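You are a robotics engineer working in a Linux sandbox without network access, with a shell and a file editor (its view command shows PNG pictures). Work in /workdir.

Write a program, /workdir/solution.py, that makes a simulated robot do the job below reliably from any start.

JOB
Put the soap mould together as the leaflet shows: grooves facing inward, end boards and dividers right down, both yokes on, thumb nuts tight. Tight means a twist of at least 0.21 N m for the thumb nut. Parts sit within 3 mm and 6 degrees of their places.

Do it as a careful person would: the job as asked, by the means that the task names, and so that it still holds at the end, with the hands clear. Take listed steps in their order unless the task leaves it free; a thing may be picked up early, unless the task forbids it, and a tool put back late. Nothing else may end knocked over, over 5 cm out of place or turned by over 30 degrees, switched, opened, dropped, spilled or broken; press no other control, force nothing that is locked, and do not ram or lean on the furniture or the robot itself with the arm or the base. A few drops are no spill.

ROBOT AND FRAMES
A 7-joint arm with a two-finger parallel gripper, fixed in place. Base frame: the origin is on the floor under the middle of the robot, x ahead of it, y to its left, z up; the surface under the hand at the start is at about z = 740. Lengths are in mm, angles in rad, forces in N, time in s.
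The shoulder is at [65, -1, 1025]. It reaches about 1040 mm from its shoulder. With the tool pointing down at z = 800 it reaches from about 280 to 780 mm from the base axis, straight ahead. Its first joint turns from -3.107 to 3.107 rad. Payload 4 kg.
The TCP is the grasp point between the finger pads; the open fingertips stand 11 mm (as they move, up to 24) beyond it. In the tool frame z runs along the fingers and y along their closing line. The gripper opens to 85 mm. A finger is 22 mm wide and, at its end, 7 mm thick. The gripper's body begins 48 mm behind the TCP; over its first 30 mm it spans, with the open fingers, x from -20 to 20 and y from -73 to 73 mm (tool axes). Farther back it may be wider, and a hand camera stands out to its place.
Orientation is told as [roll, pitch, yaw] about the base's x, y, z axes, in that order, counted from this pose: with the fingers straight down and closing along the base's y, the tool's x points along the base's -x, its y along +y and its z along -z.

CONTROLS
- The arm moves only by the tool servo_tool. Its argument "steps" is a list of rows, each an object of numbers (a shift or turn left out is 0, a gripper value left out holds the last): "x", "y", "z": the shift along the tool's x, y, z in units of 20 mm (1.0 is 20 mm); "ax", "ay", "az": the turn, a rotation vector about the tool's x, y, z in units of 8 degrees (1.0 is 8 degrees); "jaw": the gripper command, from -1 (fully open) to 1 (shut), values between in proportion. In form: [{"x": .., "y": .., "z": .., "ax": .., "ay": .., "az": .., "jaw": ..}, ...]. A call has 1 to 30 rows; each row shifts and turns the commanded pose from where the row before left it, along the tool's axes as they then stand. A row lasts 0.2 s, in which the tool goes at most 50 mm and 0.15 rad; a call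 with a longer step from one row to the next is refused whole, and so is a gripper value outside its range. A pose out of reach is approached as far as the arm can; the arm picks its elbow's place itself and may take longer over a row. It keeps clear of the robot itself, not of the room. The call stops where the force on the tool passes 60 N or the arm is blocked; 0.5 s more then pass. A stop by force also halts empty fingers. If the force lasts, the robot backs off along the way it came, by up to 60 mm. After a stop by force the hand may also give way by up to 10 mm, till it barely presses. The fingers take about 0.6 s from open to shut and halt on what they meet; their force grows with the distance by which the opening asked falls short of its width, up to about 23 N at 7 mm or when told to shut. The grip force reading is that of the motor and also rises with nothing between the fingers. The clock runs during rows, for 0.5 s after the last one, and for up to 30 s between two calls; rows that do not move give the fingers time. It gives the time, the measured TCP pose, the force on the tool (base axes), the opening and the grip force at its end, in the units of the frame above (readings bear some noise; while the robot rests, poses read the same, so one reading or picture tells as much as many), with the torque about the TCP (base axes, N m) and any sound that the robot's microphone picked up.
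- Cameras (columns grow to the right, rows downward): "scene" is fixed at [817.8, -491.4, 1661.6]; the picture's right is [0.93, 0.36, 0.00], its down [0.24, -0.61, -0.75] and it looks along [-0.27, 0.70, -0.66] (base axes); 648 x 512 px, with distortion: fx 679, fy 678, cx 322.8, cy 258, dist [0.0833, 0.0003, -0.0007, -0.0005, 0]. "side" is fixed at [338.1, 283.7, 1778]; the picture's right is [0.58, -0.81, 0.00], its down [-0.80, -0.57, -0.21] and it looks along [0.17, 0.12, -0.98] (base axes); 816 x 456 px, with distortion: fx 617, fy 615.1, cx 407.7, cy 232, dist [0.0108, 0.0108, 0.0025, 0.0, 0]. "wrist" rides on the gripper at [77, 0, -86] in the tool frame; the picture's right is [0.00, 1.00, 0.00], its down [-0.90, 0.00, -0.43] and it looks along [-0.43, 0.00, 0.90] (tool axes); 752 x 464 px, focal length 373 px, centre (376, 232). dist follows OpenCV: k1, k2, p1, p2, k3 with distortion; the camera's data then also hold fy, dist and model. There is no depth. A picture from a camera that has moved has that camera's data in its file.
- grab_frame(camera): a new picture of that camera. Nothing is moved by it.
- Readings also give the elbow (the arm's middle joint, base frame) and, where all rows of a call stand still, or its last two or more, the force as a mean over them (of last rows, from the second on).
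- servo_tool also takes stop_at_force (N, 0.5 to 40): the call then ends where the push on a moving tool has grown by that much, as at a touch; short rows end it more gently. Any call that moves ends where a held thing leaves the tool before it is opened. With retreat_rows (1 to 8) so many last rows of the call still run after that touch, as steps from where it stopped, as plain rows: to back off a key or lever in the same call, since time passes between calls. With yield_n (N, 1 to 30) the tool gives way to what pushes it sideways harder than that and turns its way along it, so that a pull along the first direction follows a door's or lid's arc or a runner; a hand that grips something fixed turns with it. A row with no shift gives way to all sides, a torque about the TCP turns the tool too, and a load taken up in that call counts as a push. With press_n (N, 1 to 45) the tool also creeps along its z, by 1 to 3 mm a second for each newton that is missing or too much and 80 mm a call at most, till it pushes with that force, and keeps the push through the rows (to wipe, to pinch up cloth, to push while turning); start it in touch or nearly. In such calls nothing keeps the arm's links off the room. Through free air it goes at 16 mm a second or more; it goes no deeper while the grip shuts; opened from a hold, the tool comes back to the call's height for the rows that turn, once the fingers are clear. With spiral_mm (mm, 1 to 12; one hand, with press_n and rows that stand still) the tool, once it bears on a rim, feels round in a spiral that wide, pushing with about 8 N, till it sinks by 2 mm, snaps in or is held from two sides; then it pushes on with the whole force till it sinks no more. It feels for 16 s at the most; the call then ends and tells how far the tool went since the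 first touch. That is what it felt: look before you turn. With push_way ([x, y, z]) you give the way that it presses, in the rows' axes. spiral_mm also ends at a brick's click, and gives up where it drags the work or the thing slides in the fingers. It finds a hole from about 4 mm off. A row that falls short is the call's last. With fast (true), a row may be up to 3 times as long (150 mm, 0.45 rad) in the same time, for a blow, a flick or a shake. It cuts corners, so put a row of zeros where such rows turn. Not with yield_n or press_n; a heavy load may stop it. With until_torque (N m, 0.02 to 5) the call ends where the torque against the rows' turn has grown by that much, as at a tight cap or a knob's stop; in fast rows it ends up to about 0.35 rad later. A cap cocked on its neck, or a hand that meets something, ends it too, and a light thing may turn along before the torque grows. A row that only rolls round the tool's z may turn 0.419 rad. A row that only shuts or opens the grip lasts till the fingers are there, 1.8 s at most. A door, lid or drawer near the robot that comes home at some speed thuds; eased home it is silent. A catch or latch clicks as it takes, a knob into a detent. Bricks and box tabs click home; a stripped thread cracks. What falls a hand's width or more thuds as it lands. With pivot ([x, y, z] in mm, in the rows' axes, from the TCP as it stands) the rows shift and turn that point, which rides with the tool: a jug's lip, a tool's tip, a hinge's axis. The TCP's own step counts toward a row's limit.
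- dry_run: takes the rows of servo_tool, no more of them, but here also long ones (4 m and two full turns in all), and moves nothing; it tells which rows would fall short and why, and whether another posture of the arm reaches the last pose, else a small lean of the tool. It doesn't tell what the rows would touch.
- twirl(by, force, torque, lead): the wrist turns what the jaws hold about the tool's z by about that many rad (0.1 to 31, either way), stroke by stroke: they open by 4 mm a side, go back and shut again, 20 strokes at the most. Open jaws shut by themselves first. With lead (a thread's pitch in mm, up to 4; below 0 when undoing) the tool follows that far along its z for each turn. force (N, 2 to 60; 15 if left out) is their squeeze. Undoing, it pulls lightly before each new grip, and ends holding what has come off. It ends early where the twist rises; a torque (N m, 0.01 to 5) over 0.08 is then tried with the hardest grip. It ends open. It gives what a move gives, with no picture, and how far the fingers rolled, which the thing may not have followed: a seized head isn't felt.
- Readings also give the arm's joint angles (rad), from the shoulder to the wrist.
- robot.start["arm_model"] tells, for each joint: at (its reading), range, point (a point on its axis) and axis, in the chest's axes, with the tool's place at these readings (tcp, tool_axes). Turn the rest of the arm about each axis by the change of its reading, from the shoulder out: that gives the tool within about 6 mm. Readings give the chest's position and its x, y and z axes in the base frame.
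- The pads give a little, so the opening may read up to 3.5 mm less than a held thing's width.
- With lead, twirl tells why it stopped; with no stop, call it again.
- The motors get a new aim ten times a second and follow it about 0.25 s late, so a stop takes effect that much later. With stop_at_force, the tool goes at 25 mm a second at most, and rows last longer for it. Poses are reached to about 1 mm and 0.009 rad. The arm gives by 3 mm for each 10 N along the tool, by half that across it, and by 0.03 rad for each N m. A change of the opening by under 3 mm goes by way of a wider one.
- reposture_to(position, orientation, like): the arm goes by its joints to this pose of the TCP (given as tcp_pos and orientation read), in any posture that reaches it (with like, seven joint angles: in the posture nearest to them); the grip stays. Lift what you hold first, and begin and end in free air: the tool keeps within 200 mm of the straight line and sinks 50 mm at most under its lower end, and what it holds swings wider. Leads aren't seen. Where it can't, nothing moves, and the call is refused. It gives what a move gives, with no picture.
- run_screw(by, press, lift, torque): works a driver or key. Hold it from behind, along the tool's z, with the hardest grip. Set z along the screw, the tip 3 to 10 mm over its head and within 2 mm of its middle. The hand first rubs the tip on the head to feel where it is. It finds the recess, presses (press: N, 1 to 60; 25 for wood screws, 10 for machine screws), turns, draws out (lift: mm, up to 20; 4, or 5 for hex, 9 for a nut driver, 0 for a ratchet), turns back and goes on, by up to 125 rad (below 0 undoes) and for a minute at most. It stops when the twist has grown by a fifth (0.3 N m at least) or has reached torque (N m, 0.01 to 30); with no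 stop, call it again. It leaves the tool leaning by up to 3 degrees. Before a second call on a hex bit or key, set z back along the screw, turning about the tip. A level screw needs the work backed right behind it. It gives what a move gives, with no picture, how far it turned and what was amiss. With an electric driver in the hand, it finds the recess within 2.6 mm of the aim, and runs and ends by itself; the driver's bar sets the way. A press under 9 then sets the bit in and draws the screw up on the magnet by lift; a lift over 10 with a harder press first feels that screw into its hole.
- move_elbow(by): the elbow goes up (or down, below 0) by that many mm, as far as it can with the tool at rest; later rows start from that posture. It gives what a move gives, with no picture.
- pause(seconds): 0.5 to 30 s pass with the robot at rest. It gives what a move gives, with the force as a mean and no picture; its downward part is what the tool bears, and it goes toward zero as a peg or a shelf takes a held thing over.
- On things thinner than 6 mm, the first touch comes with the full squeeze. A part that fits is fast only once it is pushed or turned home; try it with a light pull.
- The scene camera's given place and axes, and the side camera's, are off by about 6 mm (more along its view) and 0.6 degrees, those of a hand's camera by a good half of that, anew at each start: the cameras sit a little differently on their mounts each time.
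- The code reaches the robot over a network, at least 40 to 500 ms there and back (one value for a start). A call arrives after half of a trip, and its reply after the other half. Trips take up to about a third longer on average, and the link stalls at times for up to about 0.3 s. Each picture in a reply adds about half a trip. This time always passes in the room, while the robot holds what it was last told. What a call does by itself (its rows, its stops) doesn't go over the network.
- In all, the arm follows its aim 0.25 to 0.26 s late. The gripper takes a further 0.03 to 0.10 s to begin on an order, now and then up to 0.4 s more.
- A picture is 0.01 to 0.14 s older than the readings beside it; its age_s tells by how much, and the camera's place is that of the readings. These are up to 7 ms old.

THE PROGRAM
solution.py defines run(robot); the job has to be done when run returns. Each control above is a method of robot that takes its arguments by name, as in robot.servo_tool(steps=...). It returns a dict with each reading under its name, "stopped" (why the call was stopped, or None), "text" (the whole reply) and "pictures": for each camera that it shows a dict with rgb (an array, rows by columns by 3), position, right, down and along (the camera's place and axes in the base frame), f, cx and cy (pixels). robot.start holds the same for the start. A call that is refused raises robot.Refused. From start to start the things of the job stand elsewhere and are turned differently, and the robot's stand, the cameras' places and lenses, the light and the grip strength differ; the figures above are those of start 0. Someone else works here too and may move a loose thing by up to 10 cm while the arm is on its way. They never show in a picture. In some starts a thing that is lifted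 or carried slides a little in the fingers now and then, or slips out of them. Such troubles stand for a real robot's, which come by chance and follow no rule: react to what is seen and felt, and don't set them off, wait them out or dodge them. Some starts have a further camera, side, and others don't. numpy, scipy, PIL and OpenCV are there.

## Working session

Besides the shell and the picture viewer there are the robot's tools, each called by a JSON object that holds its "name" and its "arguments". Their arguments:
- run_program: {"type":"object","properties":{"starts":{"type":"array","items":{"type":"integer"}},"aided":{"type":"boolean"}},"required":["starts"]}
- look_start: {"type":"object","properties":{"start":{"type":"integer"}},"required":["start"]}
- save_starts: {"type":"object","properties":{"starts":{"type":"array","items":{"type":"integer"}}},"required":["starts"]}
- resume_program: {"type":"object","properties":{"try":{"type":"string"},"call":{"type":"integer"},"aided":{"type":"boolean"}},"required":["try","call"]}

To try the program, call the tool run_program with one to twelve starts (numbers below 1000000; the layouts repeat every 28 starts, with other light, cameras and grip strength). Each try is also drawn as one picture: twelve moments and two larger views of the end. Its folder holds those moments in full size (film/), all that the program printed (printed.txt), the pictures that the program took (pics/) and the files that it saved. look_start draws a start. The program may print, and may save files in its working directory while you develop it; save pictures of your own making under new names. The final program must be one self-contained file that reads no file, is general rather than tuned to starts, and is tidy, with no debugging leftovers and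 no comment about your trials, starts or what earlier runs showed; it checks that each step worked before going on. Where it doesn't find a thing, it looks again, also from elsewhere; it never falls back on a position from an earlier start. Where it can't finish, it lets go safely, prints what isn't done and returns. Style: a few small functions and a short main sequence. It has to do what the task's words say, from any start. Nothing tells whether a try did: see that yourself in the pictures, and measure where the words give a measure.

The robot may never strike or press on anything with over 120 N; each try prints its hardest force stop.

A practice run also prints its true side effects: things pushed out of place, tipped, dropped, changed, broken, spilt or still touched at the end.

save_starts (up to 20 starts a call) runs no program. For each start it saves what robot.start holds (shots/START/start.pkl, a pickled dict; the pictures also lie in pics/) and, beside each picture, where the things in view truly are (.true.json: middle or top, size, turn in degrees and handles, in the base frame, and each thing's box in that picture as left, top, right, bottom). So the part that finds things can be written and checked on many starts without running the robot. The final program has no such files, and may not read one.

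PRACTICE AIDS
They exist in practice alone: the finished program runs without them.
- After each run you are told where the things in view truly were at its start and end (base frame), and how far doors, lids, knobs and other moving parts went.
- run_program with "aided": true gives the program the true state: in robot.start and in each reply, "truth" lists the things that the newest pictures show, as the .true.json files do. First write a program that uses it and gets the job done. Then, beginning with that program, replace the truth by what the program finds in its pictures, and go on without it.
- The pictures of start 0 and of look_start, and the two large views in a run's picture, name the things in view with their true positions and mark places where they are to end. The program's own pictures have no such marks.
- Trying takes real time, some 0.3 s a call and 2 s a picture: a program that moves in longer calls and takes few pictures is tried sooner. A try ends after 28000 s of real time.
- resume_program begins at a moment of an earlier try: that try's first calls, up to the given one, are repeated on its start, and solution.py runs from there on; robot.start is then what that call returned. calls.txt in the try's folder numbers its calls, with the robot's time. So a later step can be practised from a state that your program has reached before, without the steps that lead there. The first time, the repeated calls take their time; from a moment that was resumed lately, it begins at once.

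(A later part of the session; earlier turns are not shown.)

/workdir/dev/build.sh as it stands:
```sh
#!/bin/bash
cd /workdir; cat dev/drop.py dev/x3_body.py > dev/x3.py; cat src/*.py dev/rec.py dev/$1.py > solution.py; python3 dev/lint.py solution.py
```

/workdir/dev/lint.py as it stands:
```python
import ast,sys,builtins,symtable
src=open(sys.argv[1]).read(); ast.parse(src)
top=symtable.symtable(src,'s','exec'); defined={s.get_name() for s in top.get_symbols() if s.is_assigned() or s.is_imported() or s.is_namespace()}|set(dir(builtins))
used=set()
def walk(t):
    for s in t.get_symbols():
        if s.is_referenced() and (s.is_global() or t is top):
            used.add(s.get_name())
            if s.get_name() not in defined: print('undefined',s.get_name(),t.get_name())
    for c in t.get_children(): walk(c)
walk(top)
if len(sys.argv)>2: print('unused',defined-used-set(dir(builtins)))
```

```bash
cd /workdir; cat src/f_handle.py src/g_main.py
```

```text
# ---------------------------------------------------------------- handling parts

# start, goal: the part's poses; grasp: the tool's pose in the part's frame; play: how much wider the fingers open
Plan = collections.namedtuple("Plan", "start grasp width play goal")

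SPARE = (0, -160, 0)    # free bench, in the mould's frame
PROP = 0.73             # the slope at which a fallen side is leant on the base
NUDGES = [(0, 0), (0, 1), (0, -1), (1, 0), (-1, 0), (1, 1), (-1, -1), (1, -1), (-1, 1)]


def holds_of(shape, T, seating):
    """(frame, width, places along its x, depths with their costs) of the ways to hold the part that lies at T.

    The fingers close along the frame's y and reach down its z. For seating only the usual hold will do."""
    near, far = {YOKE: (14, 29), SIDE: (45, 85)}.get(shape, (11, 21))
    places = (0,) if shape is NUT or seating and shape in BOARDS else (0, near, -near, far, -far)
    depths = [(8, 0), (5, 0.8), (3, 2), (1, 5)] + ([(-4, 6)] if shape is SIDE else [])
    face_up = spin(x=-np.sign(T[2, 1]) * np.pi / 2)
    if shape is YOKE and abs(T[2, 1]) > 0.7:
        yield shift(z=-shape.pinch) @ face_up @ shift(z=6), 10, places, depths
    elif shape is YOKE and T[2, 2] < -0.7:    # feet up it is held near an end, so that it can swing past the hand
        yield shift(z=-13), shape.size[1], (29, -29), depths
    else:
        yield shift(z=-shape.pinch), shape.size[1], places, depths
    if shape is NUT and T[2, 2] < -0.7:
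        yield spin(x=np.pi) @ shift(z=1.5), shape.size[1], places, None
    if shape in BOARDS and not seating:
        yield shift(*shape.middle), shape.size[1], places, ((0, 1), (-8, 2), (-16, 3))
        rim = shift(*shape.middle) @ face_up @ shift(z=shape.size[1] / 2 - {SIDE: 4.5, END: 6.5, DIVIDER: 3.7}[shape])
        yield rim, WALL, places, None
        if shape is not SIDE:
            yield rim @ spin(z=np.pi / 2), shape.size[0], places, None


def grasps_of(shape, T, seating):
    """(cost, plan without a goal) for the ways to take the part at T."""
    for frame, width, places, depths in holds_of(shape, T, seating):
        for along, side, lean in itertools.product(places, (0, np.pi), np.arange(-31, 32) / 10):
            corner = 0 if depths else 11 * np.sin(lean)    # at a rim it is the fingertips' corner that reaches down
            rise = abs(corner) * (1 - abs(corner) / 11)
            grasp = frame @ hand_pose((along, 0, rise), side, lean) @ shift(corner, 0, -reach_of_tips(width))
            tool = eased(T @ grasp)
            effort = strain(tool) + abs(along) / 14 + 60 * norm((tool - T @ grasp)[:3, 2])
            if effort < np.inf and (depths or abs(lean) < 1):
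                for (depth, cost), play in itertools.product(depths or [(0, 0)], (12, 7)):
                    yield effort + cost + (play < 12), Plan(T, grasp @ shift(z=depth), width, play, None)


def crowding(tool, opening, things):
    """The cost of having the hand there; infinite where it would touch one of the things."""
    room = clearance(apply(tool, hand_points(opening)), things).min()
    return max(0.0, 2.5 - room) ** 2 if room > 0 else np.inf


def plan_for(shape, T, goals, things, missed, seating=False):
    """The easiest way to bring the part at T to one of the goals with the hand clear of the things, or None.

    Grips like those that missed before are the last choice."""
    turns = shape.alike[:max(1, len(shape.alike) // 2)]
    options = [option for turn in turns for option in grasps_of(shape, T @ turn, seating)]
    best, choice = np.inf, None
    for cost, plan in sorted(options, key=lambda option: option[0]):
        if cost >= best:
            break
        cost += crowding(eased(plan.start @ plan.grasp), plan.width + plan.play, things)
        cost += 10 * sum(np.less(apart(plan.start @ plan.grasp, tool), (10, 0.4)).all() for tool in missed)
        for goal in [goal @ inv(T) @ plan.start for goal in goals if cost < best]:
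            total = cost + strain(goal @ plan.grasp)
            if total < best:
                total += crowding(goal @ plan.grasp, plan.width + 3, things)
            if total < best:
                best, choice = total, plan._replace(goal=goal)
    return choice


def on_bench(shape, attitudes, mould):
    """Poses in those attitudes, at any heading, on the free bench before the mould."""
    poses, gap = [], 7 * (shape is NUT)    # leaning fingers reach lower than a nut
    for attitude, yaw in itertools.product(attitudes, np.arange(12) * np.pi / 6):
        T = mould @ pose(SPARE, (0, 0, yaw)) @ placed(attitude, (0, 0, 0)) @ shift(*-shape.middle)
        poses.append(shift(z=BENCH + gap - apply(T, shape.points)[:, 2].min()) @ T)
    return [T for T in poses if apply(inv(mould) @ T, shape.points)[:, 1].max() < -80]


def propped(mould):
    """Poses of a side that leans on the base's front edge, top upward."""
    foot = mould @ shift(0, -65 - 30 / np.tan(PROP), -30) @ spin(x=PROP - np.pi / 2) @ shift(0, -6, WALL)
    return [foot, foot @ REVERSED]


def ways_out(shape, T, mould):
    """Lists of poses, the best first, in which to set down a part that can't go to its seat as it lies."""
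    if shape in BOARDS:
        yield on_bench(shape, [UPRIGHT], mould)
        yield propped(mould) if shape is SIDE else []
        turns = np.outer([0.5, -0.5], T[:3, 0]) if T[2, 2] < -0.8 else []
    elif T[2, 2] < -0.8:
        turns = [(T @ turn)[:3, 1] * (1.7 if shape is NUT else 1.9) for turn in shape.alike]
    else:
        turns = [unit(np.cross(T[:3, 2], UP)) * min(tilt_of(T), 0.96)]
    yield on_bench(shape, [spin(*turn) @ T for turn in turns], mould)    # let go, it tips over the rest of the way


def pick_up(arm, shape, plan, built):
    """Take the part, after a last look from close by."""
    arm.left = plan.start
    arm.travel(eased(plan.start @ plan.grasp) @ shift(z=-55))
    slack = np.abs(plan.start[:3, :3].T) @ [[3, 0.005], [3, 0.005], [0.3, 0.03]]
    floor = floor_of(shape) if tilt_of(plan.start) < 0.3 else 0.0
    T, score = best_fit(shape, [plan.start], [arm.view()], slack.T.ravel(), (6, 4, 2, 1), built, floor)
    note("  hover", show(T), score)
    if score < shape.sure - 0.2:
        raise Trouble("the %s is not where it was seen" % shape.name)
    goal = eased(T @ plan.grasp)
    arm.grip(plan.width + plan.play)
    arm.settle(goal @ shift(z=-shape.pinch - 16))
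    blocked = not arm.move(goal, 4, stop_at_force=4) and apart(arm.tool, goal)[0] > 3
    if not blocked:
        arm.grip(0)
    note("  gripped", blocked, brief(arm.reading))
    if blocked or not -3.5 < arm.opening - plan.width < 2:
        raise Trouble("the fingers missed the %s" % shape.name)
    error = inv(arm.tool) @ T @ plan.grasp    # the pads leave only the errors in their own plane
    arm.held = pose(error[:3, 3] * [1, 0, 1], turn_of(error) * [0, 1, 0]) @ inv(plan.grasp)
    arm.load, arm.grip_width = shape, arm.opening
    arm.move(shift(z=20) @ arm.aim, 8)


def check_hold(arm, bumped):
    """Measure anew how the load sits between the fingers. It may have slid; after a bump it may have turned too."""
    shape = arm.load.favouring(arm.held[1, :3], round(100 / np.clip(arm.opening, 4, 8)))
    views, T = [arm.view()], arm.tool @ arm.held
    upward, closing = np.abs(T[2, :3]), np.abs(arm.held[1, :3])
    guesses = [shift(z=-slide) @ T for slide in np.arange(0, SLIDE if arm.load is SIDE else 18, 4)]
    found, score = best_fit(shape, guesses, views, [*1 + 2 * upward - closing / 2, *0.003 - 0.0025 * closing], CLOSING)
    if bumped:
        guesses = [arm.tool @ spin(y=turn) @ arm.held for turn in (-0.2, -0.1, 0, 0.1, 0.2)]
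        turned, better = best_fit(shape, guesses, views, [*3 - 2.5 * closing, *0.003 + 0.1 * closing], CLOSING)
        if better > score + 0.08:
            found, score = turned, better
    note("  hold", (inv(T) @ found)[:3, 3], turn_of(inv(T) @ found) * 100, round(score, 2))
    if score > 0.35:
        arm.held = inv(arm.tool) @ found


def sink(arm, height, stride, force):
    """Lower the load toward that height till it meets the force. Gives the height that it came to."""
    arm.move(shift(z=height - (arm.tool @ arm.held)[2, 3]) @ arm.aim, stride, stop_at_force=force)
    return (arm.tool @ arm.held)[2, 3]


def wiggle(arm, angle):
    """Press the load down lightly and slide it to and fro. Gives the height that it came to."""
    swings = np.r_[1:4, 3:-4:-1, -3:1] * 1.1
    offsets = [apply(spin(z=angle + turn), [swing, 0, 0]) for turn in (0, np.pi / 2) for swing in swings]
    arm.follow([shift(*offset) @ arm.aim for offset in offsets], press_n=3, push_way=(-arm.tool[2, :3]).tolist())
    return (arm.tool @ arm.held)[2, 3]


def lower_into(arm, seat, depth, nudge=1.3, on_stud=False):
    """Set the load into its seat by feel; it may first meet something `depth` above it. Where it does, try beside."""
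    level, floor = spin(z=heading(seat[:, 0])), seat[2, 3]
    arm.travel(shift(z=depth + SLIDE) @ seat @ inv(arm.held))
    for count, (x, y) in enumerate(NUDGES):
        arm.move(shift(z=floor + depth + SLIDE - (arm.tool @ arm.held)[2, 3]) @ arm.aim, 12)
        check_hold(arm, bumped=count > 0)
        arm.settle(shift(*apply(level, [nudge * x, nudge * y, depth + 3])) @ seat @ inv(arm.held))
        height = sink(arm, floor + depth - 5, 2, 3.5)
        entered = height < floor + depth - 1.5
        for force in (5,) if on_stud else (5, 9):
            if height > floor + 1.5 and (entered or count > 1):
                height = sink(arm, floor - 6, 4, force)
        note("  lowered", (x, y), entered, (inv(seat) @ arm.tool @ arm.held)[:3, 3], arm.reading["force"])
        for turn in range(5 if entered else 2):
            if on_stud and height > floor + 2.5:
                height = wiggle(arm, turn * 0.8)
                note("  wiggled", (inv(seat) @ arm.tool @ arm.held)[:3, 3], arm.reading["force"])
        if height < floor + min(depth / 2, 13):    # that far in, it drops the rest of the way
            return
    raise Trouble("the %s does not go into its place" % arm.load.name)


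def let_go(arm, opening):
    """Open only so far, draw back, then open fully."""
    arm.grip(opening)
    arm.move(arm.aim @ shift(z=-45), 15)
    arm.grip(85)


def carry(arm, shape, plan, built, depth, **options):
    """Carry the plan out. If the part doesn't go in, it is put back."""
    try:
        pick_up(arm, shape, plan, built)
        lower_into(arm, plan.goal, depth, **options)
    except Trouble:
        if arm.load:
            lower_into(arm, plan.start, SLOT_DEPTH)
        raise
    finally:
        let_go(arm, max(arm.opening, plan.width) + 5)


def push_upright(arm, mould):
    """Push the foot of the side that leans on the base toward it, till the side stands."""
    before, against = (mould @ hand_pose((0, y, reach_of_tips(85) - 27), -np.pi / 2) for y in (-130, -90))
    arm.travel(before @ shift(z=-25))
    arm.move(before, 4, stop_at_force=4)
    arm.move(against, 2, stop_at_force=8)
    arm.move(before, 3)


def shoves_of(shape, T, things, target):
    """(cost, the tool's first and last pose) for the ways to push the part at T with the shut fingertips."""
    points, middle, turns = apply(T, shape.points), apply(T, shape.middle), heading(T[:, 0]) + np.arange(8) * np.pi / 4
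    for turn, far in itertools.product(turns, (15, 40, 80)):
        way, local = spin(z=turn)[:3, 0], apply(spin(z=-turn), points - middle)
        behind = np.r_[(middle + way * (local[np.abs(local[:, 1]) < 14, 0].min() - 17))[:2], points[:, 2].min() + 2]
        if min(clearance(points + share * far * way + 3 * UP, things).min() for share in (0.3, 0.6, 1)) > 0:
            for side, lean in itertools.product(turns, (0, 0.3, 0.6, 0.8)):
                first = hand_pose(behind + 11 * np.sin(lean) * UP, side, lean) @ shift(z=-reach_of_tips(0))
                tools = [shift(*share * (far + 8) * way) @ first for share in (0, 0.5, 1)]
                effort = max(strain(tool) + crowding(tool, 0, things) for tool in tools)
                yield effort + (norm(middle + far * way - target) - far / 3) / 10, first, tools[-1]


def shove(arm, shape, T, things, target):
    """Push a part that can't be gripped where it lies toward the target, or past what is in the way."""
    cost, first, last = min(shoves_of(shape, T, things, target), key=lambda way: way[0], default=[np.inf] * 3)
    if cost == np.inf:
        raise Trouble("the fingers have no room beside the %s" % shape.name)
    arm.left = shift(*(last - first)[:3, 3]) @ T
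    arm.travel(shift(z=110) @ first)
    arm.grip(0)
    if not arm.move(first, 5, stop_at_force=3):
        arm.move(shift(z=2) @ arm.aim)
    arm.move(shift(*(last - first)[:3, 3]) @ arm.aim, 5, stop_at_force=5)
    arm.move(shift(z=110) @ arm.aim, 15)
    arm.grip(85)


def sightings(arm, shape, seat, built):
    """The part's pose in the frame of its seat, for each of two rounds of pictures that shows it there."""
    guesses = [seat, shift(z=7) @ seat]
    if shape is NUT:
        guesses += [T @ spin(z=np.pi / 10) for T in guesses]
    if shape is YOKE:
        guesses.append(seat @ shift(z=-10) @ spin(x=np.pi))
    for turns in ((-0.7, 0.7), (-1.4, 0, 1.4)):
        views = [arm.look(seat[:3, 3], 190, bearing(seat[:3, 3]) + turn) for turn in turns]
        T, score = best_fit(shape, guesses, views, [3, 3, 4, 0.05, 0.05, 0.1], CLOSING, built, BENCH + 31)
        note("  seated", (inv(seat) @ T)[:3, 3], turn_of(inv(seat) @ T) * 100, round(score, 2))
        if score > shape.sure - 0.15:
            yield inv(seat) @ T


def seated(arm, shape, seat, built):
    """Whether pictures show the part in its seat. A board may lean as far as its groove lets it."""
    return any(norm(apply(T, shape.middle) - shape.middle) < 2.8 and tilt_of(T) < 0.12
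               for T in sightings(arm, shape, seat, built))
# ---------------------------------------------------------------- the job

# In the leaflet's order: the part, one of its two seats, how far above it the part enters, where to look first.
STEPS = [(SIDE, shift(0, -SLOT_Y, WALL - SLOT_DEPTH), SLOT_DEPTH, (-280, -50)),
         (END, pose((END_X, 0, WALL), (0, 0, np.pi / 2)), WALL - SLOT_DEPTH, (270, -50)),
         (DIVIDER, pose((DIVIDER_X, 0, WALL), (0, 0, np.pi / 2)), WALL - SLOT_DEPTH, (270, -50)),
         (YOKE, pose((STUD_X, 0, 57), (0, 0, np.pi / 2)), 25, (-280, -50)),
         (NUT, shift(STUD_X, 0, 79.5), 7.5, (270, -50))]
NUT_HOME = 72.0                  # height of a nut's top when it bears on its yoke
TIGHT = 0.21                     # N m


def plan_onward(shape, T, seat, mould, things, missed):
    """A plan that brings the part to its seat, else one that leaves it more upright, or None."""
    plan = None
    if shape is NUT or tilt_of(T) < 0.8:
        plan = plan_for(shape, T, [seat @ turn for turn in shape.alike], things, missed, seating=True)
    for goals in ways_out(shape, T, mould):
        plan = plan or goals and plan_for(shape, T, goals, things, missed)
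    return plan or None


def choose_plan(shape, T, seat, mould, things, missed):
    """A plan that takes the part onward, else one that lays it on the free bench so that it can be taken onward."""
    plan = plan_onward(shape, T, seat, mould, things, missed)
    if not plan:
        nearest = max(np.vstack([T[:3, :3].T, -T[:3, :3].T]), key=lambda axis: axis[2])
        level = spin(*unit(np.cross(nearest, UP)) * np.arccos(min(nearest[2], 1))) @ T
        goals = [goal for goal in on_bench(shape, [level], mould) if plan_onward(shape, goal, seat, mould, things, [])]
        plan = plan_for(shape, T, goals, things, missed)
    return plan or plan_for(shape, T, on_bench(shape, [T], mould), things, missed)


def run_down(arm, lowest):
    """Twirl the nut on till it takes the twist twice in a row. Tells whether it did."""
    stops = 0
    for count in range(9):
        arm.call("twirl", by=2 if stops or count > 2 else 15, lead=PITCH, torque=TIGHT + 0.08)
        note("  twirl", arm.reading["text"].split("]]")[-1].replace("\n", " "), arm.tool[2, 3] - lowest)
        stops = stops + 1 if "torque asked for" in str(arm.reading["stopped"]) else 0
        if stops == 2 or arm.tool[2, 3] < lowest:
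            break
    return stops == 2


def tighten(arm, seat, built):
    """Run the nut down its stud till it is tight on the yoke. Gives False if the nut has come off."""
    home = placed(seat, np.r_[seat[:2, 3], built[0][1][2, 3] + NUT_HOME])
    tips, opening = reach_of_tips(NUT.size[1]), NUT.size[1] + 12
    for _ in range(4):
        T = next(sightings(arm, NUT, home, built), None)
        if T is None:
            return False
        nut = home @ pose((0, 0, max(T[2, 3], 0)), (0, 0, heading(T[:, 0])))
        goal = min((nut @ turn @ hand_pose((0, 0, tips - 11), 0) for turn in NUT.alike), key=strain)
        arm.travel(goal @ shift(z=-25))
        arm.grip(opening)
        arm.settle(goal @ shift(z=-15))
        arm.move(goal, 4, stop_at_force=5)
        tight = run_down(arm, home[2, 3] + tips - 13)
        let_go(arm, opening)
        if tight and seated(arm, NUT, home, built):
            return True
    raise Trouble("the thumb nut does not get tight")


def move_part(arm, shape, plan, seat, depth, built):
    """Carry out a plan, be it to the seat or to the bench."""
    mould = built[0][1]
    if apart(plan.goal, seat)[0] < 1:
        carry(arm, shape, plan, built, depth, on_stud=shape in (YOKE, NUT))
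    else:
        carry(arm, shape, plan, built, 20, nudge=50)
        if shape is SIDE and any(np.allclose(plan.goal, T) for T in propped(mould)):
            push_upright(arm, mould)


def add_part(arm, shape, place, depth, near, built, racks):
    """Find a loose part, set it into its place in the mould, and add it to what is built."""
    missed = []
    for attempt in range(12):
        mould, seat = built[0][1], built[0][1] @ place
        T, beside = find(arm, shape, built, racks, near, arm.left if attempt else None)
        plan = choose_plan(shape, T, seat, mould, built + beside + arm.room, missed)
        if not plan:
            note("SHOVE", len(arm.robot.log))
            shove(arm, shape, T, built + beside + arm.room, apply(mould, SPARE))
            continue
        note("  plan", plan.grasp[:3, 3], plan.grasp[:3, 2], plan.width, show(inv(mould) @ plan.goal), len(arm.robot.log))
        try:
            move_part(arm, shape, plan, seat, depth, built)
        except Trouble as trouble:
            print("Trying again:", trouble)
            note("TROUBLE", trouble, len(arm.robot.log), brief(arm.reading))
            missed.append(plan.start @ plan.grasp)
        if norm((arm.left - seat)[:2, 3]) < 30 and seated(arm, shape, seat, built):
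            if shape is not NUT or tighten(arm, seat, built):
                built.append((shape, seat))
                return
        follow_base(arm, built)
    raise Trouble("the %s could not be set in" % shape.name)


def assemble(arm, to_do):
    """Go through the leaflet's steps, striking each part from the list once it is in."""
    mould = find_base(arm)
    built, racks, arm.room = [(BASE, mould)], {}, [(ROOM, mould)]
    for shape, place, depth, near in STEPS:
        for turn in (REVERSED, UPRIGHT):
            add_part(arm, shape, turn @ place, depth, near, built, racks)
            to_do.pop(0)


def run(robot):
    arm = Arm(robot)
    to_do = ["the %s %s" % (which, step[0].name) for step in STEPS for which in ("first", "second")]
    try:
        assemble(arm, to_do)
        print("The mould is together and both thumb nuts are tight.")
    except Trouble as trouble:
        print("Stopped: %s. Not done: %s." % (trouble, ", ".join(to_do)))
    try:
        arm.travel(arm.lifted(arm.aim))
    except Trouble as trouble:
        print("The hand may not be clear:", trouble)
```

```bash
cd /workdir; cat dev/x9.py; echo ------; cat dev/drop.py; echo -----; cat dev/rec.py; echo ----; cat dev/full.py; echo; cat tmp/p10.py
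```

```text
def forced_drop(arm, goal, rng):
    """open the fingers somewhere on the way to the goal"""
    up, over = [arm.drawn_in(arm.lifted(T)) for T in (arm.aim, goal)]
    if rng.random() < 0.4:
        way = path_to(arm.aim, up, 25, arm.joints)
    else:
        arm.move(up)
        way = path_to(arm.aim, over, 45, arm.joints)[:26]
    k = rng.integers(0, len(way))
    way = way[:k + 2]
    rows = [row_of(inv(a) @ b) for a, b in zip([arm.aim] + way, way)]
    rows[max(0, len(rows) - 3)]["jaw"] = 1 - (arm.opening + 12) / 42.5
    arm.call("servo_tool", way[-1], steps=rows)
    was = arm.load.name; arm.load = None
    return was
_choose=choose_plan
SEEN=set()
def choose_plan(shape, T, *a):
    if (tilt_of(T) > 1.0) and shape.name not in SEEN:
        SEEN.add(shape.name); return None
    return _choose(shape, T, *a)
_lower_into = lower_into
PLAN = {}
def lower_into(arm, seat, depth, nudge=1.3, on_stud=False):
    name = arm.load.name
    if nudge < 10 and PLAN.get(name):
        if PLAN[name].pop(0):
            forced_drop(arm, shift(z=depth + 15) @ seat @ inv(arm.held), PLAN["rng"])
            note("FORCED DROP", name, show(arm.tool))
            raise Trouble("the %s was dropped for practice" % name)
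    return _lower_into(arm, seat, depth, nudge, on_stud)
_run = run
def main(robot):
    rng = np.random.default_rng(int(abs(robot.start["force"][0]) * 1000 + robot.start["pictures"]["scene"]["position"][0] * 10) % 99991)
    PLAN["rng"] = rng
    for s in (SIDE, END, DIVIDER, YOKE, NUT):
        PLAN[s.name] = [bool(rng.random() < 0.6), False] if rng.random() < 0.5 else [False, bool(rng.random() < 0.6)]
    note("PLAN", PLAN)
    _run(robot)
run = wrapped(main)
------
def forced_drop(arm, goal, rng):
    """open the fingers somewhere on the way to the goal"""
    up, over = [arm.drawn_in(arm.lifted(T)) for T in (arm.aim, goal)]
    if rng.random() < 0.4:
        way = path_to(arm.aim, up, 25, arm.joints)
    else:
        arm.move(up)
        way = path_to(arm.aim, over, 45, arm.joints)[:26]
    k = rng.integers(0, len(way))
    way = way[:k + 2]
    rows = [row_of(inv(a) @ b) for a, b in zip([arm.aim] + way, way)]
    rows[max(0, len(rows) - 3)]["jaw"] = 1 - (arm.opening + 12) / 42.5
    arm.call("servo_tool", way[-1], steps=rows)
    was = arm.load.name; arm.load = None
    return was
-----


# ================= development only
import pickle, traceback
np.set_printoptions(suppress=True, linewidth=170, precision=2)
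class Rec:
    def __init__(s, robot): s._r=robot; s.start=robot.start; s.Refused=robot.Refused; s.log=[('start',{},robot.start)]
    def __getattr__(s, name):
        def call(*a, **k):
            r=getattr(s._r,name)(*a,**k); s.log.append((name,k,r)); return r
        return call
    def save(s): pickle.dump(s.log,open('log.pkl','wb'))
def truth(r,name): return [t for t in r.get('truth',[]) if t['name']==name]
def show(T): return f"{T[:3,3].round(1)} yaw {np.degrees(heading(T[:,0])):.1f} z {T[:3,2].round(3)}"
def brief(r): return ' '.join(f"{k[:5]}={r.get(k)}" for k in ('time','tcp_pos','force','wrist_torque','gripper_width','grip_force','stopped'))
def wrapped(body):
    def run(robot):
        rec=Rec(robot)
        try: body(rec)
        except Exception: traceback.print_exc(file=__import__('sys').stdout)
        finally: rec.save()
    return run
LOG=open('notes.txt','w')
def note(*a): print(*a,file=LOG,flush=True)
----
run=wrapped(run)

import sys; sys.path.insert(0,'dev')
from dbg import *
def mk(at,yaw,z):
    z=unit(np.array(z,float)); x=np.array([np.cos(np.radians(yaw)),np.sin(np.radians(yaw)),0]); x=unit(x-z*(x@z))
    T=np.eye(4); T[:3,:3]=np.c_[x,np.cross(z,x),z]; T[:3,3]=at; return T
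B=pose((481.6,-427.8,770.4),(0,0,np.radians(-135.1)))
things=[(BASE,B),(ROOM,B),(LONG_RACK,pose((697.2,-233.4,752),(0,0,np.radians(-135.6)))),(SIDE,pose((697,-233,799),(0,0,np.radians(45))))]
T=mk((790.5,-329.7,745.6),44.9,(.66,-.66,-.35))
for k in range(5):
    t0=time.time(); p=choose_plan(SIDE,T,B@STEPS[0][1],B,things,[]); t1=time.time()
    print(show(inv(B)@T),p and (p.grasp[:3,3],show(inv(B)@p.goal),norm((eased(p.start@p.grasp)-p.start@p.grasp)[:3,2])),round(t1-t0))
    if p: break
    c,a,b=min(shoves_of(SIDE,T,things,apply(B,SPARE)),key=lambda w:w[0]); print('  ',c,apply(inv(B),a[:3,3]),apply(inv(B),b[:3,3]),a[:3,2],round(time.time()-t1))
    T=shift(*(b-a)[:3,3]*0.9)@T
    if apply(inv(B)@T,SIDE.points)[:,0].min()>-165: T=mk(T[:3,3],44.9,(.7,-.7,0))
things=[(BASE,B),(ROOM,B)]+[(st[0],B@t@st[1]) for st in STEPS[:4] for t in (UPRIGHT,REVERSED)]
for x,y,h,yaw in ((-5,-4,14.6,-61),(-2,13,14.6,-49),(-24,-80,-15.4,47),(0,10,14.6,0),(0,0,14.6,90)):
    T=B@pose((x,y,h),(0,0,np.radians(yaw)))@spin(x=np.pi/2)@shift(*-NUT.middle); t1=time.time()
    c,a,b=min(shoves_of(NUT,T,things,apply(B,SPARE)),key=lambda w:w[0],default=[np.inf,B,B]); print('  ',c,apply(inv(B),a[:3,3]),apply(inv(B),b[:3,3]),a[:3,2],round(time.time()-t1))
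```

```bash
cd /workdir; cp -r src tmp/src_v9; bash dev/build.sh x9 | grep -v ' top$'
```

```text
(no output)
```

{"name": "run_program", "arguments": {"starts": [120,121], "aided": true}}

```text
start 120: the program ran to its end; ended at 2133 s after 754 calls; force stops 0; side effects: none; picture: runs/040_start120/film.png
truly, at the start (base frame, mm): grooved side middle [661.0, -203.0, 771.0], turned -137.0 degrees; end board middle [302.0, -550.0, 771.0], turned -136.0 degrees; divider middle [230.0, -619.0, 771.0], turned -136.0 degrees; clamp yoke middle [588.0, -64.0, 748.0], turned 30.0 degrees; grooved side middle [699.0, -243.0, 771.0], turned 43.0 degrees; end board middle [340.0, -589.0, 771.0], turned -136.0 degrees; divider middle [268.0, -659.0, 771.0], turned -136.0 degrees; clamp yoke middle [495.0, -161.0, 748.0], turned 42.0 degrees; thumb nut middle [253.0, -447.0, 754.0], turned -145.0 degrees; thumb nut middle [115.0, -537.0, 747.0], turned 46.0 degrees; dividers board middle [266.0, -584.0, 746.0], turned -136.0 degrees; mould base middle [446.0, -392.0, 791.0], turned -135.0 degrees
truly, at the end (base frame, mm): grooved side middle [420.0, -366.0, 789.0], turned -135.0 degrees; end board middle [490.0, -347.0, 797.0], turned 135.0 degrees; divider middle [431.0, -408.0, 797.0], turned -45.0 degrees; clamp yoke middle [383.0, -456.0, 818.0], turned -44.0 degrees; grooved side middle [472.0, -417.0, 789.0], turned 45.0 degrees; end board middle [400.0, -437.0, 797.0], turned -45.0 degrees; divider middle [461.0, -377.0, 797.0], turned 135.0 degrees; clamp yoke middle [509.0, -327.0, 818.0], turned -44.0 degrees; thumb nut middle [383.0, -456.0, 834.0], turned 133.0 degrees; thumb nut middle [509.0, -328.0, 834.0], turned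 23.0 degrees; mould base middle [446.0, -392.0, 791.0], turned -135.0 degrees; dividers board middle [267.0, -585.0, 746.0], turned -136.0 degrees; mould leaflet middle [621.0, -655.0, 873.0], turned -141.0 degrees; sides board middle [660.0, -205.0, 746.0], turned -137.0 degrees
Trying again: the grooved side was dropped for practice
Trying again: the end board slipped out of the fingers
Trying again: the end board was dropped for practice
Trying again: the divider slipped out of the fingers
Trying again: the divider was dropped for practice
Trying again: the fingers missed the divider
Trying again: the clamp yoke is not where it was seen
Trying again: the thumb nut slipped out of the fingers
Trying again: the thumb nut was dropped for practice
The mould is together and both thumb nuts are tight.

start 121: the program ran to its end; ended at 1347 s after 491 calls; force stops 0; side effects: none; picture: runs/040_start121/film.png
truly, at the start (base frame, mm): grooved side middle [560.0, -302.0, 771.0], turned -133.0 degrees; end board middle [201.0, -647.0, 771.0], turned -138.0 degrees; divider middle [126.0, -713.0, 771.0], turned -138.0 degrees; clamp yoke middle [572.0, -138.0, 752.0], turned 161.0 degrees; grooved side middle [600.0, -340.0, 771.0], turned 47.0 degrees; end board middle [237.0, -688.0, 771.0], turned -138.0 degrees; divider middle [163.0, -754.0, 771.0], turned -138.0 degrees; clamp yoke middle [488.0, -306.0, 760.0], turned -113.0 degrees; thumb nut middle [190.0, -600.0, 759.0], turned -174.0 degrees; thumb nut middle [52.0, -664.0, 759.0], turned -172.0 degrees; sides board middle [560.0, -302.0, 746.0], turned -133.0 degrees; mould base middle [340.0, -499.0, 791.0], turned -135.0 degrees
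truly, at the end (base frame, mm): grooved side middle [314.0, -472.0, 789.0], turned -136.0 degrees; end board middle [384.0, -453.0, 797.0], turned -46.0 degrees; divider middle [324.0, -513.0, 797.0], turned -46.0 degrees; clamp yoke middle [275.0, -560.0, 818.0], turned 135.0 degrees; grooved side middle [364.0, -524.0, 789.0], turned 44.0 degrees; end board middle [294.0, -543.0, 797.0], turned -46.0 degrees; divider middle [354.0, -483.0, 797.0], turned -46.0 degrees; clamp yoke middle [403.0, -435.0, 818.0], turned -46.0 degrees; thumb nut middle [403.0, -435.0, 834.0], turned 167.0 degrees; thumb nut middle [275.0, -561.0, 834.0], turned -173.0 degrees; mould base middle [339.0, -498.0, 791.0], turned -135.0 degrees; dividers board middle [164.0, -681.0, 746.0], turned -139.0 degrees; mould leaflet middle [548.0, -739.0, 873.0], turned -134.0 degrees; sides board middle [559.0, -302.0, 746.0], turned -134.0 degrees
Trying again: the grooved side was dropped for practice
Trying again: the divider was dropped for practice
Trying again: the clamp yoke was dropped for practice
The mould is together and both thumb nuts are tight.
```

```bash
cd /workdir; for r in 040_start120 040_start121; do echo == $r; grep -n -B2 -A4 SHOVE runs/$r/notes.txt | cut -c1-260; done
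```

```text
== 040_start120
12-base again [-0.07 -0.04 -0.  ] [-0.   -0.    0.04] 0.9
13-strays grooved side 43 [('[ 669.  -214.6  757.7] yaw 44.7 z [-0.7   0.71 -0.01]', 0.75), ('[ 669.1 -214.6  757.6] yaw 44.8 z [-0.7   0.71 -0.01]', 0.75), ('[ 669.1 -214.6  757.6] yaw 44.8 z [-0.7   0.71 -0.01]', 0.75)]
14:SHOVE 43
15-strays grooved side 55 [('[ 637.1 -246.5  758. ] yaw 44.5 z [-0.7   0.71  0.01]', 0.78), ('[ 636.8 -246.7  758. ] yaw 44.5 z [-0.7   0.71  0.01]', 0.76), ('[ 636.7 -246.7  757.9] yaw 44.5 z [-0.7   0.71  0.01]', 0.76)]
16-  plan [-88.92 -24.39 -27.5 ] [ 0.39  0.92 -0.  ] 55.0 [  0.  -61.5  11.1] yaw -0.0 z [-0.    0.74  0.67] 55
17-  hover [ 637.9 -245.6  757.9] yaw 44.5 z [-0.7   0.71  0.  ] 0.8742755107807075
18-  gripped False time=167.7 tcp_p=[594.1, -327.1, 781.2] force=[-0.2, -1.0, 0.4] wrist=[0.0, 0.01, 0.05] gripp=54.7 grip_=27.7 stopp=None
--
91-strays divider 362 [('[ 500.9 -512.8  742.2] yaw -51.7 z [0.79 0.62 0.01]', 0.77), ('[ 588.9 -329.7  828.4] yaw -49.4 z [-0.73 -0.69  0.01]', 0.62), ('[ 591.6 -327.3  828.2] yaw 134.0 z [-0.73 -0.69 -0.  ]', 0.61)]
92-strays divider 368 [('[ 499.9 -512.9  742.9] yaw 128.2 z [0.79 0.62 0.01]', 0.78), ('[ 499.9 -512.9  742.9] yaw 128.2 z [0.79 0.62 0.01]', 0.78), ('[ 476.1 -477.3  799.5] yaw -44.5 z [-0.7  -0.71  0.  ]', 0.6)]
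93:SHOVE 368
94-strays divider 380 [('[ 536.4 -484.   742.8] yaw -51.1 z [0.78 0.63 0.01]', 0.82), ('[ 536.4 -484.   742.8] yaw 128.9 z [0.78 0.63 0.01]', 0.82), ('[ 536.4 -484.   742.8] yaw 128.9 z [0.78 0.63 0.01]', 0.82)]
95-  plan [  0.  -18.5 -27.5] [-0.  1. -0.] 55.0 [ -27.2 -164.2  -28.6] yaw 98.9 z [-0.99 -0.15 -0.  ] 380
96-  hover [ 536.3 -483.8  742.3] yaw -51.4 z [0.78 0.62 0.01] 0.6971591039539523
97-  gripped False time=941.6 tcp_p=[516.2, -503.8, 767.8] force=[-0.3, -0.4, 7.6] wrist=[0.06, 0.02, 0.03] gripp=0.0 grip_=18.7 stopp=None
== 040_start121
```

```bash
cd /workdir; tail -c 200 src/f_handle.py | cat -A | tail -3; printf '\n\n' >> src/f_handle.py; bash dev/final.sh; grep -n -B3 -- '^# ------' solution.py | grep -v '^--$' | cut -c1-90; python3 -m pyflakes solution.py 2>&1 | head; python3 -c "import ast;ast.parse(open('solution.py').read())"; grep -n -i -E 'truth|open\(|pickle|trial|practice' solution.py
```

```text
t. A board may lean as far as its groove lets it."""$
    return any(norm(apply(T, shape.middle) - shape.middle) < 2.8 and tilt_of(T) < 0.12$
               for T in sightings(arm, shape, seat, built))$
unused {'run'}
1292 solution.py
28-    """A step did not work."""
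29-
30-
31:# ---------------------------------------------------------------- poses
73-    return v / np.maximum(norm(v, axis=-1, keepdims=True), 1e-9)
74-
75-
76:# ---------------------------------------------------------------- models of the parts
254-    return out
255-
256-
257:# ---------------------------------------------------------------- pictures
477-    return poses[:count]
478-
479-
480:# ---------------------------------------------------------------- the arm
693-        return self.view()
694-
695-
696:# ---------------------------------------------------------------- finding things
914-    return found[0], list(racks.items()) + [thing for thing in found[1] if thing[0] is
915-
916-
917:# ---------------------------------------------------------------- handling parts
1169-               for T in sightings(arm, shape, seat, built))
1170-
1171-
1172:# ---------------------------------------------------------------- the job
python3.13: No module named pyflakes
342:    slack is how far (3 shifts, 3 turns, in the part's frame) the truth may lie from T. With calibrate the
```

{"name": "run_program", "arguments": {"starts": [200,201,202,203]}}

```text
start 200: the program ran to its end; ended at 1138 s after 366 calls; force stops 0; side effects: none; picture: runs/041_start200/film.png
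truly, at the start (base frame, mm): grooved side middle [623.0, -235.0, 771.0], turned -142.0 degrees; end board middle [234.0, -626.0, 771.0], turned -135.0 degrees; divider middle [163.0, -697.0, 771.0], turned -135.0 degrees; clamp yoke middle [592.0, -126.0, 755.0], turned 99.0 degrees; grooved side middle [657.0, -278.0, 771.0], turned 38.0 degrees; end board middle [273.0, -665.0, 771.0], turned -135.0 degrees; divider middle [202.0, -735.0, 771.0], turned -135.0 degrees; clamp yoke middle [488.0, -247.0, 756.0], turned 125.0 degrees; thumb nut middle [150.0, -550.0, 750.0], turned -97.0 degrees; thumb nut middle [95.0, -583.0, 747.0], turned 46.0 degrees
truly, at the end (base frame, mm): grooved side middle [350.0, -437.0, 789.0], turned -135.0 degrees; end board middle [421.0, -417.0, 797.0], turned -45.0 degrees; divider middle [360.0, -477.0, 797.0], turned -45.0 degrees; clamp yoke middle [312.0, -526.0, 818.0], turned 135.0 degrees; grooved side middle [401.0, -487.0, 789.0], turned 45.0 degrees; end board middle [330.0, -508.0, 797.0], turned -45.0 degrees; divider middle [390.0, -447.0, 797.0], turned -45.0 degrees; clamp yoke middle [438.0, -398.0, 818.0], turned 135.0 degrees; thumb nut middle [438.0, -399.0, 834.0], turned -122.0 degrees; thumb nut middle [311.0, -526.0, 834.0], turned 27.0 degrees; mould base middle [375.0, -463.0, 791.0], turned -135.0 degrees; dividers board middle [198.0, -661.0, 746.0], turned -135.0 degrees; mould leaflet middle [598.0, -686.0, 873.0], turned -135.0 degrees
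The mould is together and both thumb nuts are tight.

start 201: the program ran to its end; ended at 1051 s after 367 calls; force stops 0; side effects: none; picture: runs/041_start201/film.png
truly, at the start (base frame, mm): grooved side middle [626.0, -233.0, 771.0], turned -135.0 degrees; end board middle [269.0, -590.0, 771.0], turned -135.0 degrees; divider middle [199.0, -661.0, 771.0], turned -135.0 degrees; clamp yoke middle [661.0, -47.0, 748.0], turned -58.0 degrees; grooved side middle [665.0, -272.0, 771.0], turned 45.0 degrees; end board middle [308.0, -629.0, 771.0], turned -135.0 degrees; divider middle [238.0, -700.0, 771.0], turned -135.0 degrees; clamp yoke middle [529.0, -191.0, 755.0], turned -30.0 degrees; thumb nut middle [190.0, -547.0, 759.0], turned -47.0 degrees; thumb nut middle [90.0, -566.0, 747.0], turned -175.0 degrees; mould base middle [411.0, -428.0, 791.0], turned -135.0 degrees; dividers board middle [234.0, -626.0, 746.0], turned -135.0 degrees
truly, at the end (base frame, mm): grooved side middle [385.0, -402.0, 789.0], turned -135.0 degrees; end board middle [456.0, -382.0, 797.0], turned -45.0 degrees; divider middle [395.0, -444.0, 797.0], turned -45.0 degrees; clamp yoke middle [475.0, -363.0, 818.0], turned -45.0 degrees; grooved side middle [436.0, -453.0, 789.0], turned 45.0 degrees; end board middle [366.0, -473.0, 797.0], turned -45.0 degrees; divider middle [425.0, -413.0, 797.0], turned -45.0 degrees; clamp yoke middle [348.0, -491.0, 818.0], turned -45.0 degrees; thumb nut middle [347.0, -491.0, 834.0], turned -82.0 degrees; thumb nut middle [474.0, -364.0, 834.0], turned -158.0 degrees; mould base middle [410.0, -428.0, 791.0], turned -135.0 degrees; dividers board middle [233.0, -624.0, 746.0], turned -135.0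 degrees; mould leaflet middle [653.0, -627.0, 873.0], turned -134.0 degrees; sides board middle [626.0, -233.0, 746.0], turned -135.0 degrees
The mould is together and both thumb nuts are tight.

start 202: the program ran to its end; ended at 1086 s after 365 calls; force stops 0; side effects: none; picture: runs/041_start202/film.png
truly, at the start (base frame, mm): grooved side middle [697.0, -233.0, 771.0], turned -135.0 degrees; end board middle [340.0, -590.0, 771.0], turned -135.0 degrees; divider middle [269.0, -661.0, 771.0], turned -135.0 degrees; clamp yoke middle [689.0, -75.0, 755.0], turned -59.0 degrees; grooved side middle [736.0, -272.0, 771.0], turned 45.0 degrees; end board middle [379.0, -629.0, 771.0], turned -135.0 degrees; divider middle [308.0, -700.0, 771.0], turned -135.0 degrees; clamp yoke middle [549.0, -203.0, 748.0], turned -139.0 degrees; thumb nut middle [344.0, -529.0, 759.0], turned 7.0 degrees; thumb nut middle [189.0, -545.0, 747.0], turned -164.0 degrees; dividers board middle [305.0, -626.0, 746.0], turned -135.0 degrees
truly, at the end (base frame, mm): grooved side middle [456.0, -402.0, 789.0], turned -135.0 degrees; end board middle [527.0, -382.0, 797.0], turned -45.0 degrees; divider middle [467.0, -443.0, 797.0], turned -45.0 degrees; clamp yoke middle [418.0, -491.0, 818.0], turned -45.0 degrees; grooved side middle [508.0, -453.0, 789.0], turned 45.0 degrees; end board middle [437.0, -473.0, 797.0], turned -45.0 degrees; divider middle [497.0, -413.0, 797.0], turned -45.0 degrees; clamp yoke middle [545.0, -365.0, 818.0], turned 135.0 degrees; thumb nut middle [418.0, -491.0, 834.0], turned -24.0 degrees; thumb nut middle [545.0, -364.0, 834.0], turned 176.0 degrees; mould base middle [482.0, -428.0, 791.0], turned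 -135.0 degrees; dividers board middle [305.0, -626.0, 746.0], turned -135.0 degrees; mould leaflet middle [711.0, -643.0, 873.0], turned -137.0 degrees; sides board middle [697.0, -233.0, 746.0], turned -135.0 degrees
The mould is together and both thumb nuts are tight.

start 203: the program ran to its end; ended at 1279 s after 460 calls; force stops 0; side effects: none; picture: runs/041_start203/film.png
truly, at the start (base frame, mm): grooved side middle [626.0, -229.0, 771.0], turned -137.0 degrees; end board middle [269.0, -590.0, 771.0], turned -135.0 degrees; divider middle [199.0, -661.0, 771.0], turned -135.0 degrees; clamp yoke middle [548.0, -87.0, 748.0], turned 23.0 degrees; grooved side middle [664.0, -269.0, 771.0], turned 43.0 degrees; end board middle [308.0, -629.0, 771.0], turned -135.0 degrees; divider middle [238.0, -700.0, 771.0], turned -135.0 degrees; clamp yoke middle [481.0, -293.0, 751.0], turned 128.0 degrees; thumb nut middle [191.0, -553.0, 759.0], turned 46.0 degrees; thumb nut middle [148.0, -642.0, 759.0], turned 137.0 degrees; dividers board middle [234.0, -626.0, 746.0], turned -135.0 degrees; mould base middle [411.0, -428.0, 791.0], turned -135.0 degrees
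truly, at the end (base frame, mm): grooved side middle [435.0, -452.0, 789.0], turned 45.0 degrees; end board middle [364.0, -472.0, 797.0], turned -45.0 degrees; divider middle [395.0, -442.0, 797.0], turned -45.0 degrees; clamp yoke middle [474.0, -364.0, 818.0], turned -45.0 degrees; grooved side middle [384.0, -401.0, 789.0], turned -135.0 degrees; end board middle [455.0, -382.0, 797.0], turned -45.0 degrees; divider middle [425.0, -412.0, 797.0], turned -45.0 degrees; clamp yoke middle [346.0, -490.0, 818.0], turned 135.0 degrees; thumb nut middle [346.0, -491.0, 834.0], turned 45.0 degrees; thumb nut middle [473.0, -364.0, 834.0], turned -151.0 degrees; mould base middle [410.0, -427.0, 791.0], turned -135.0 degrees; dividers board middle [232.0, -623.0, 746.0], turned -135.0 degrees; mould leaflet middle [665.0, -624.0, 873.0], turned -137.0 degrees; sides board middle [627.0, -230.0, 746.0], turned -137.0 degrees
Trying again: the fingers missed the thumb nut
The mould is together and both thumb nuts are tight.
```

```bash
cd /workdir; ls runs/041_start200 runs/041_start200/film; for s in 200 201 202 203; do echo == $s; grep -i twirl runs/041_start$s/calls.txt | cut -c1-220; done
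```

```text
runs/041_start200:
calls.txt
film
film.png
pics
printed.txt
solution.py

runs/041_start200/film:
00_0s.png
01_42s.png
02_79s.png
03_108s.png
04_156s.png
05_220s.png
06_308s.png
07_427s.png
08_599s.png
09_819s.png
10_991s.png
11_1138s.png
== 200
304 693.1 s twirl
305 753.3 s twirl
306 819.2 s twirl
307 832.5 s twirl
356 990.7 s twirl
357 1050.9 s twirl
358 1115.5 s twirl
359 1126.6 s twirl
== 201
305 627.2 s twirl
306 687.9 s twirl
307 751.2 s twirl
308 762.8 s twirl
357 906.3 s twirl
358 966.7 s twirl
359 1029.9 s twirl
360 1041.3 s twirl
== 202
302 654.9 s twirl
303 715.8 s twirl
304 787.9 s twirl
305 799.0 s twirl
355 941.5 s twirl
356 1001.6 s twirl
357 1065.7 s twirl
358 1076.8 s twirl
== 203
396 849.2 s twirl
397 910.6 s twirl
398 964.7 s twirl
399 975.7 s twirl
450 1134.7 s twirl
451 1195.4 s twirl
452 1258.4 s twirl
453 1269.8 s twirl
```

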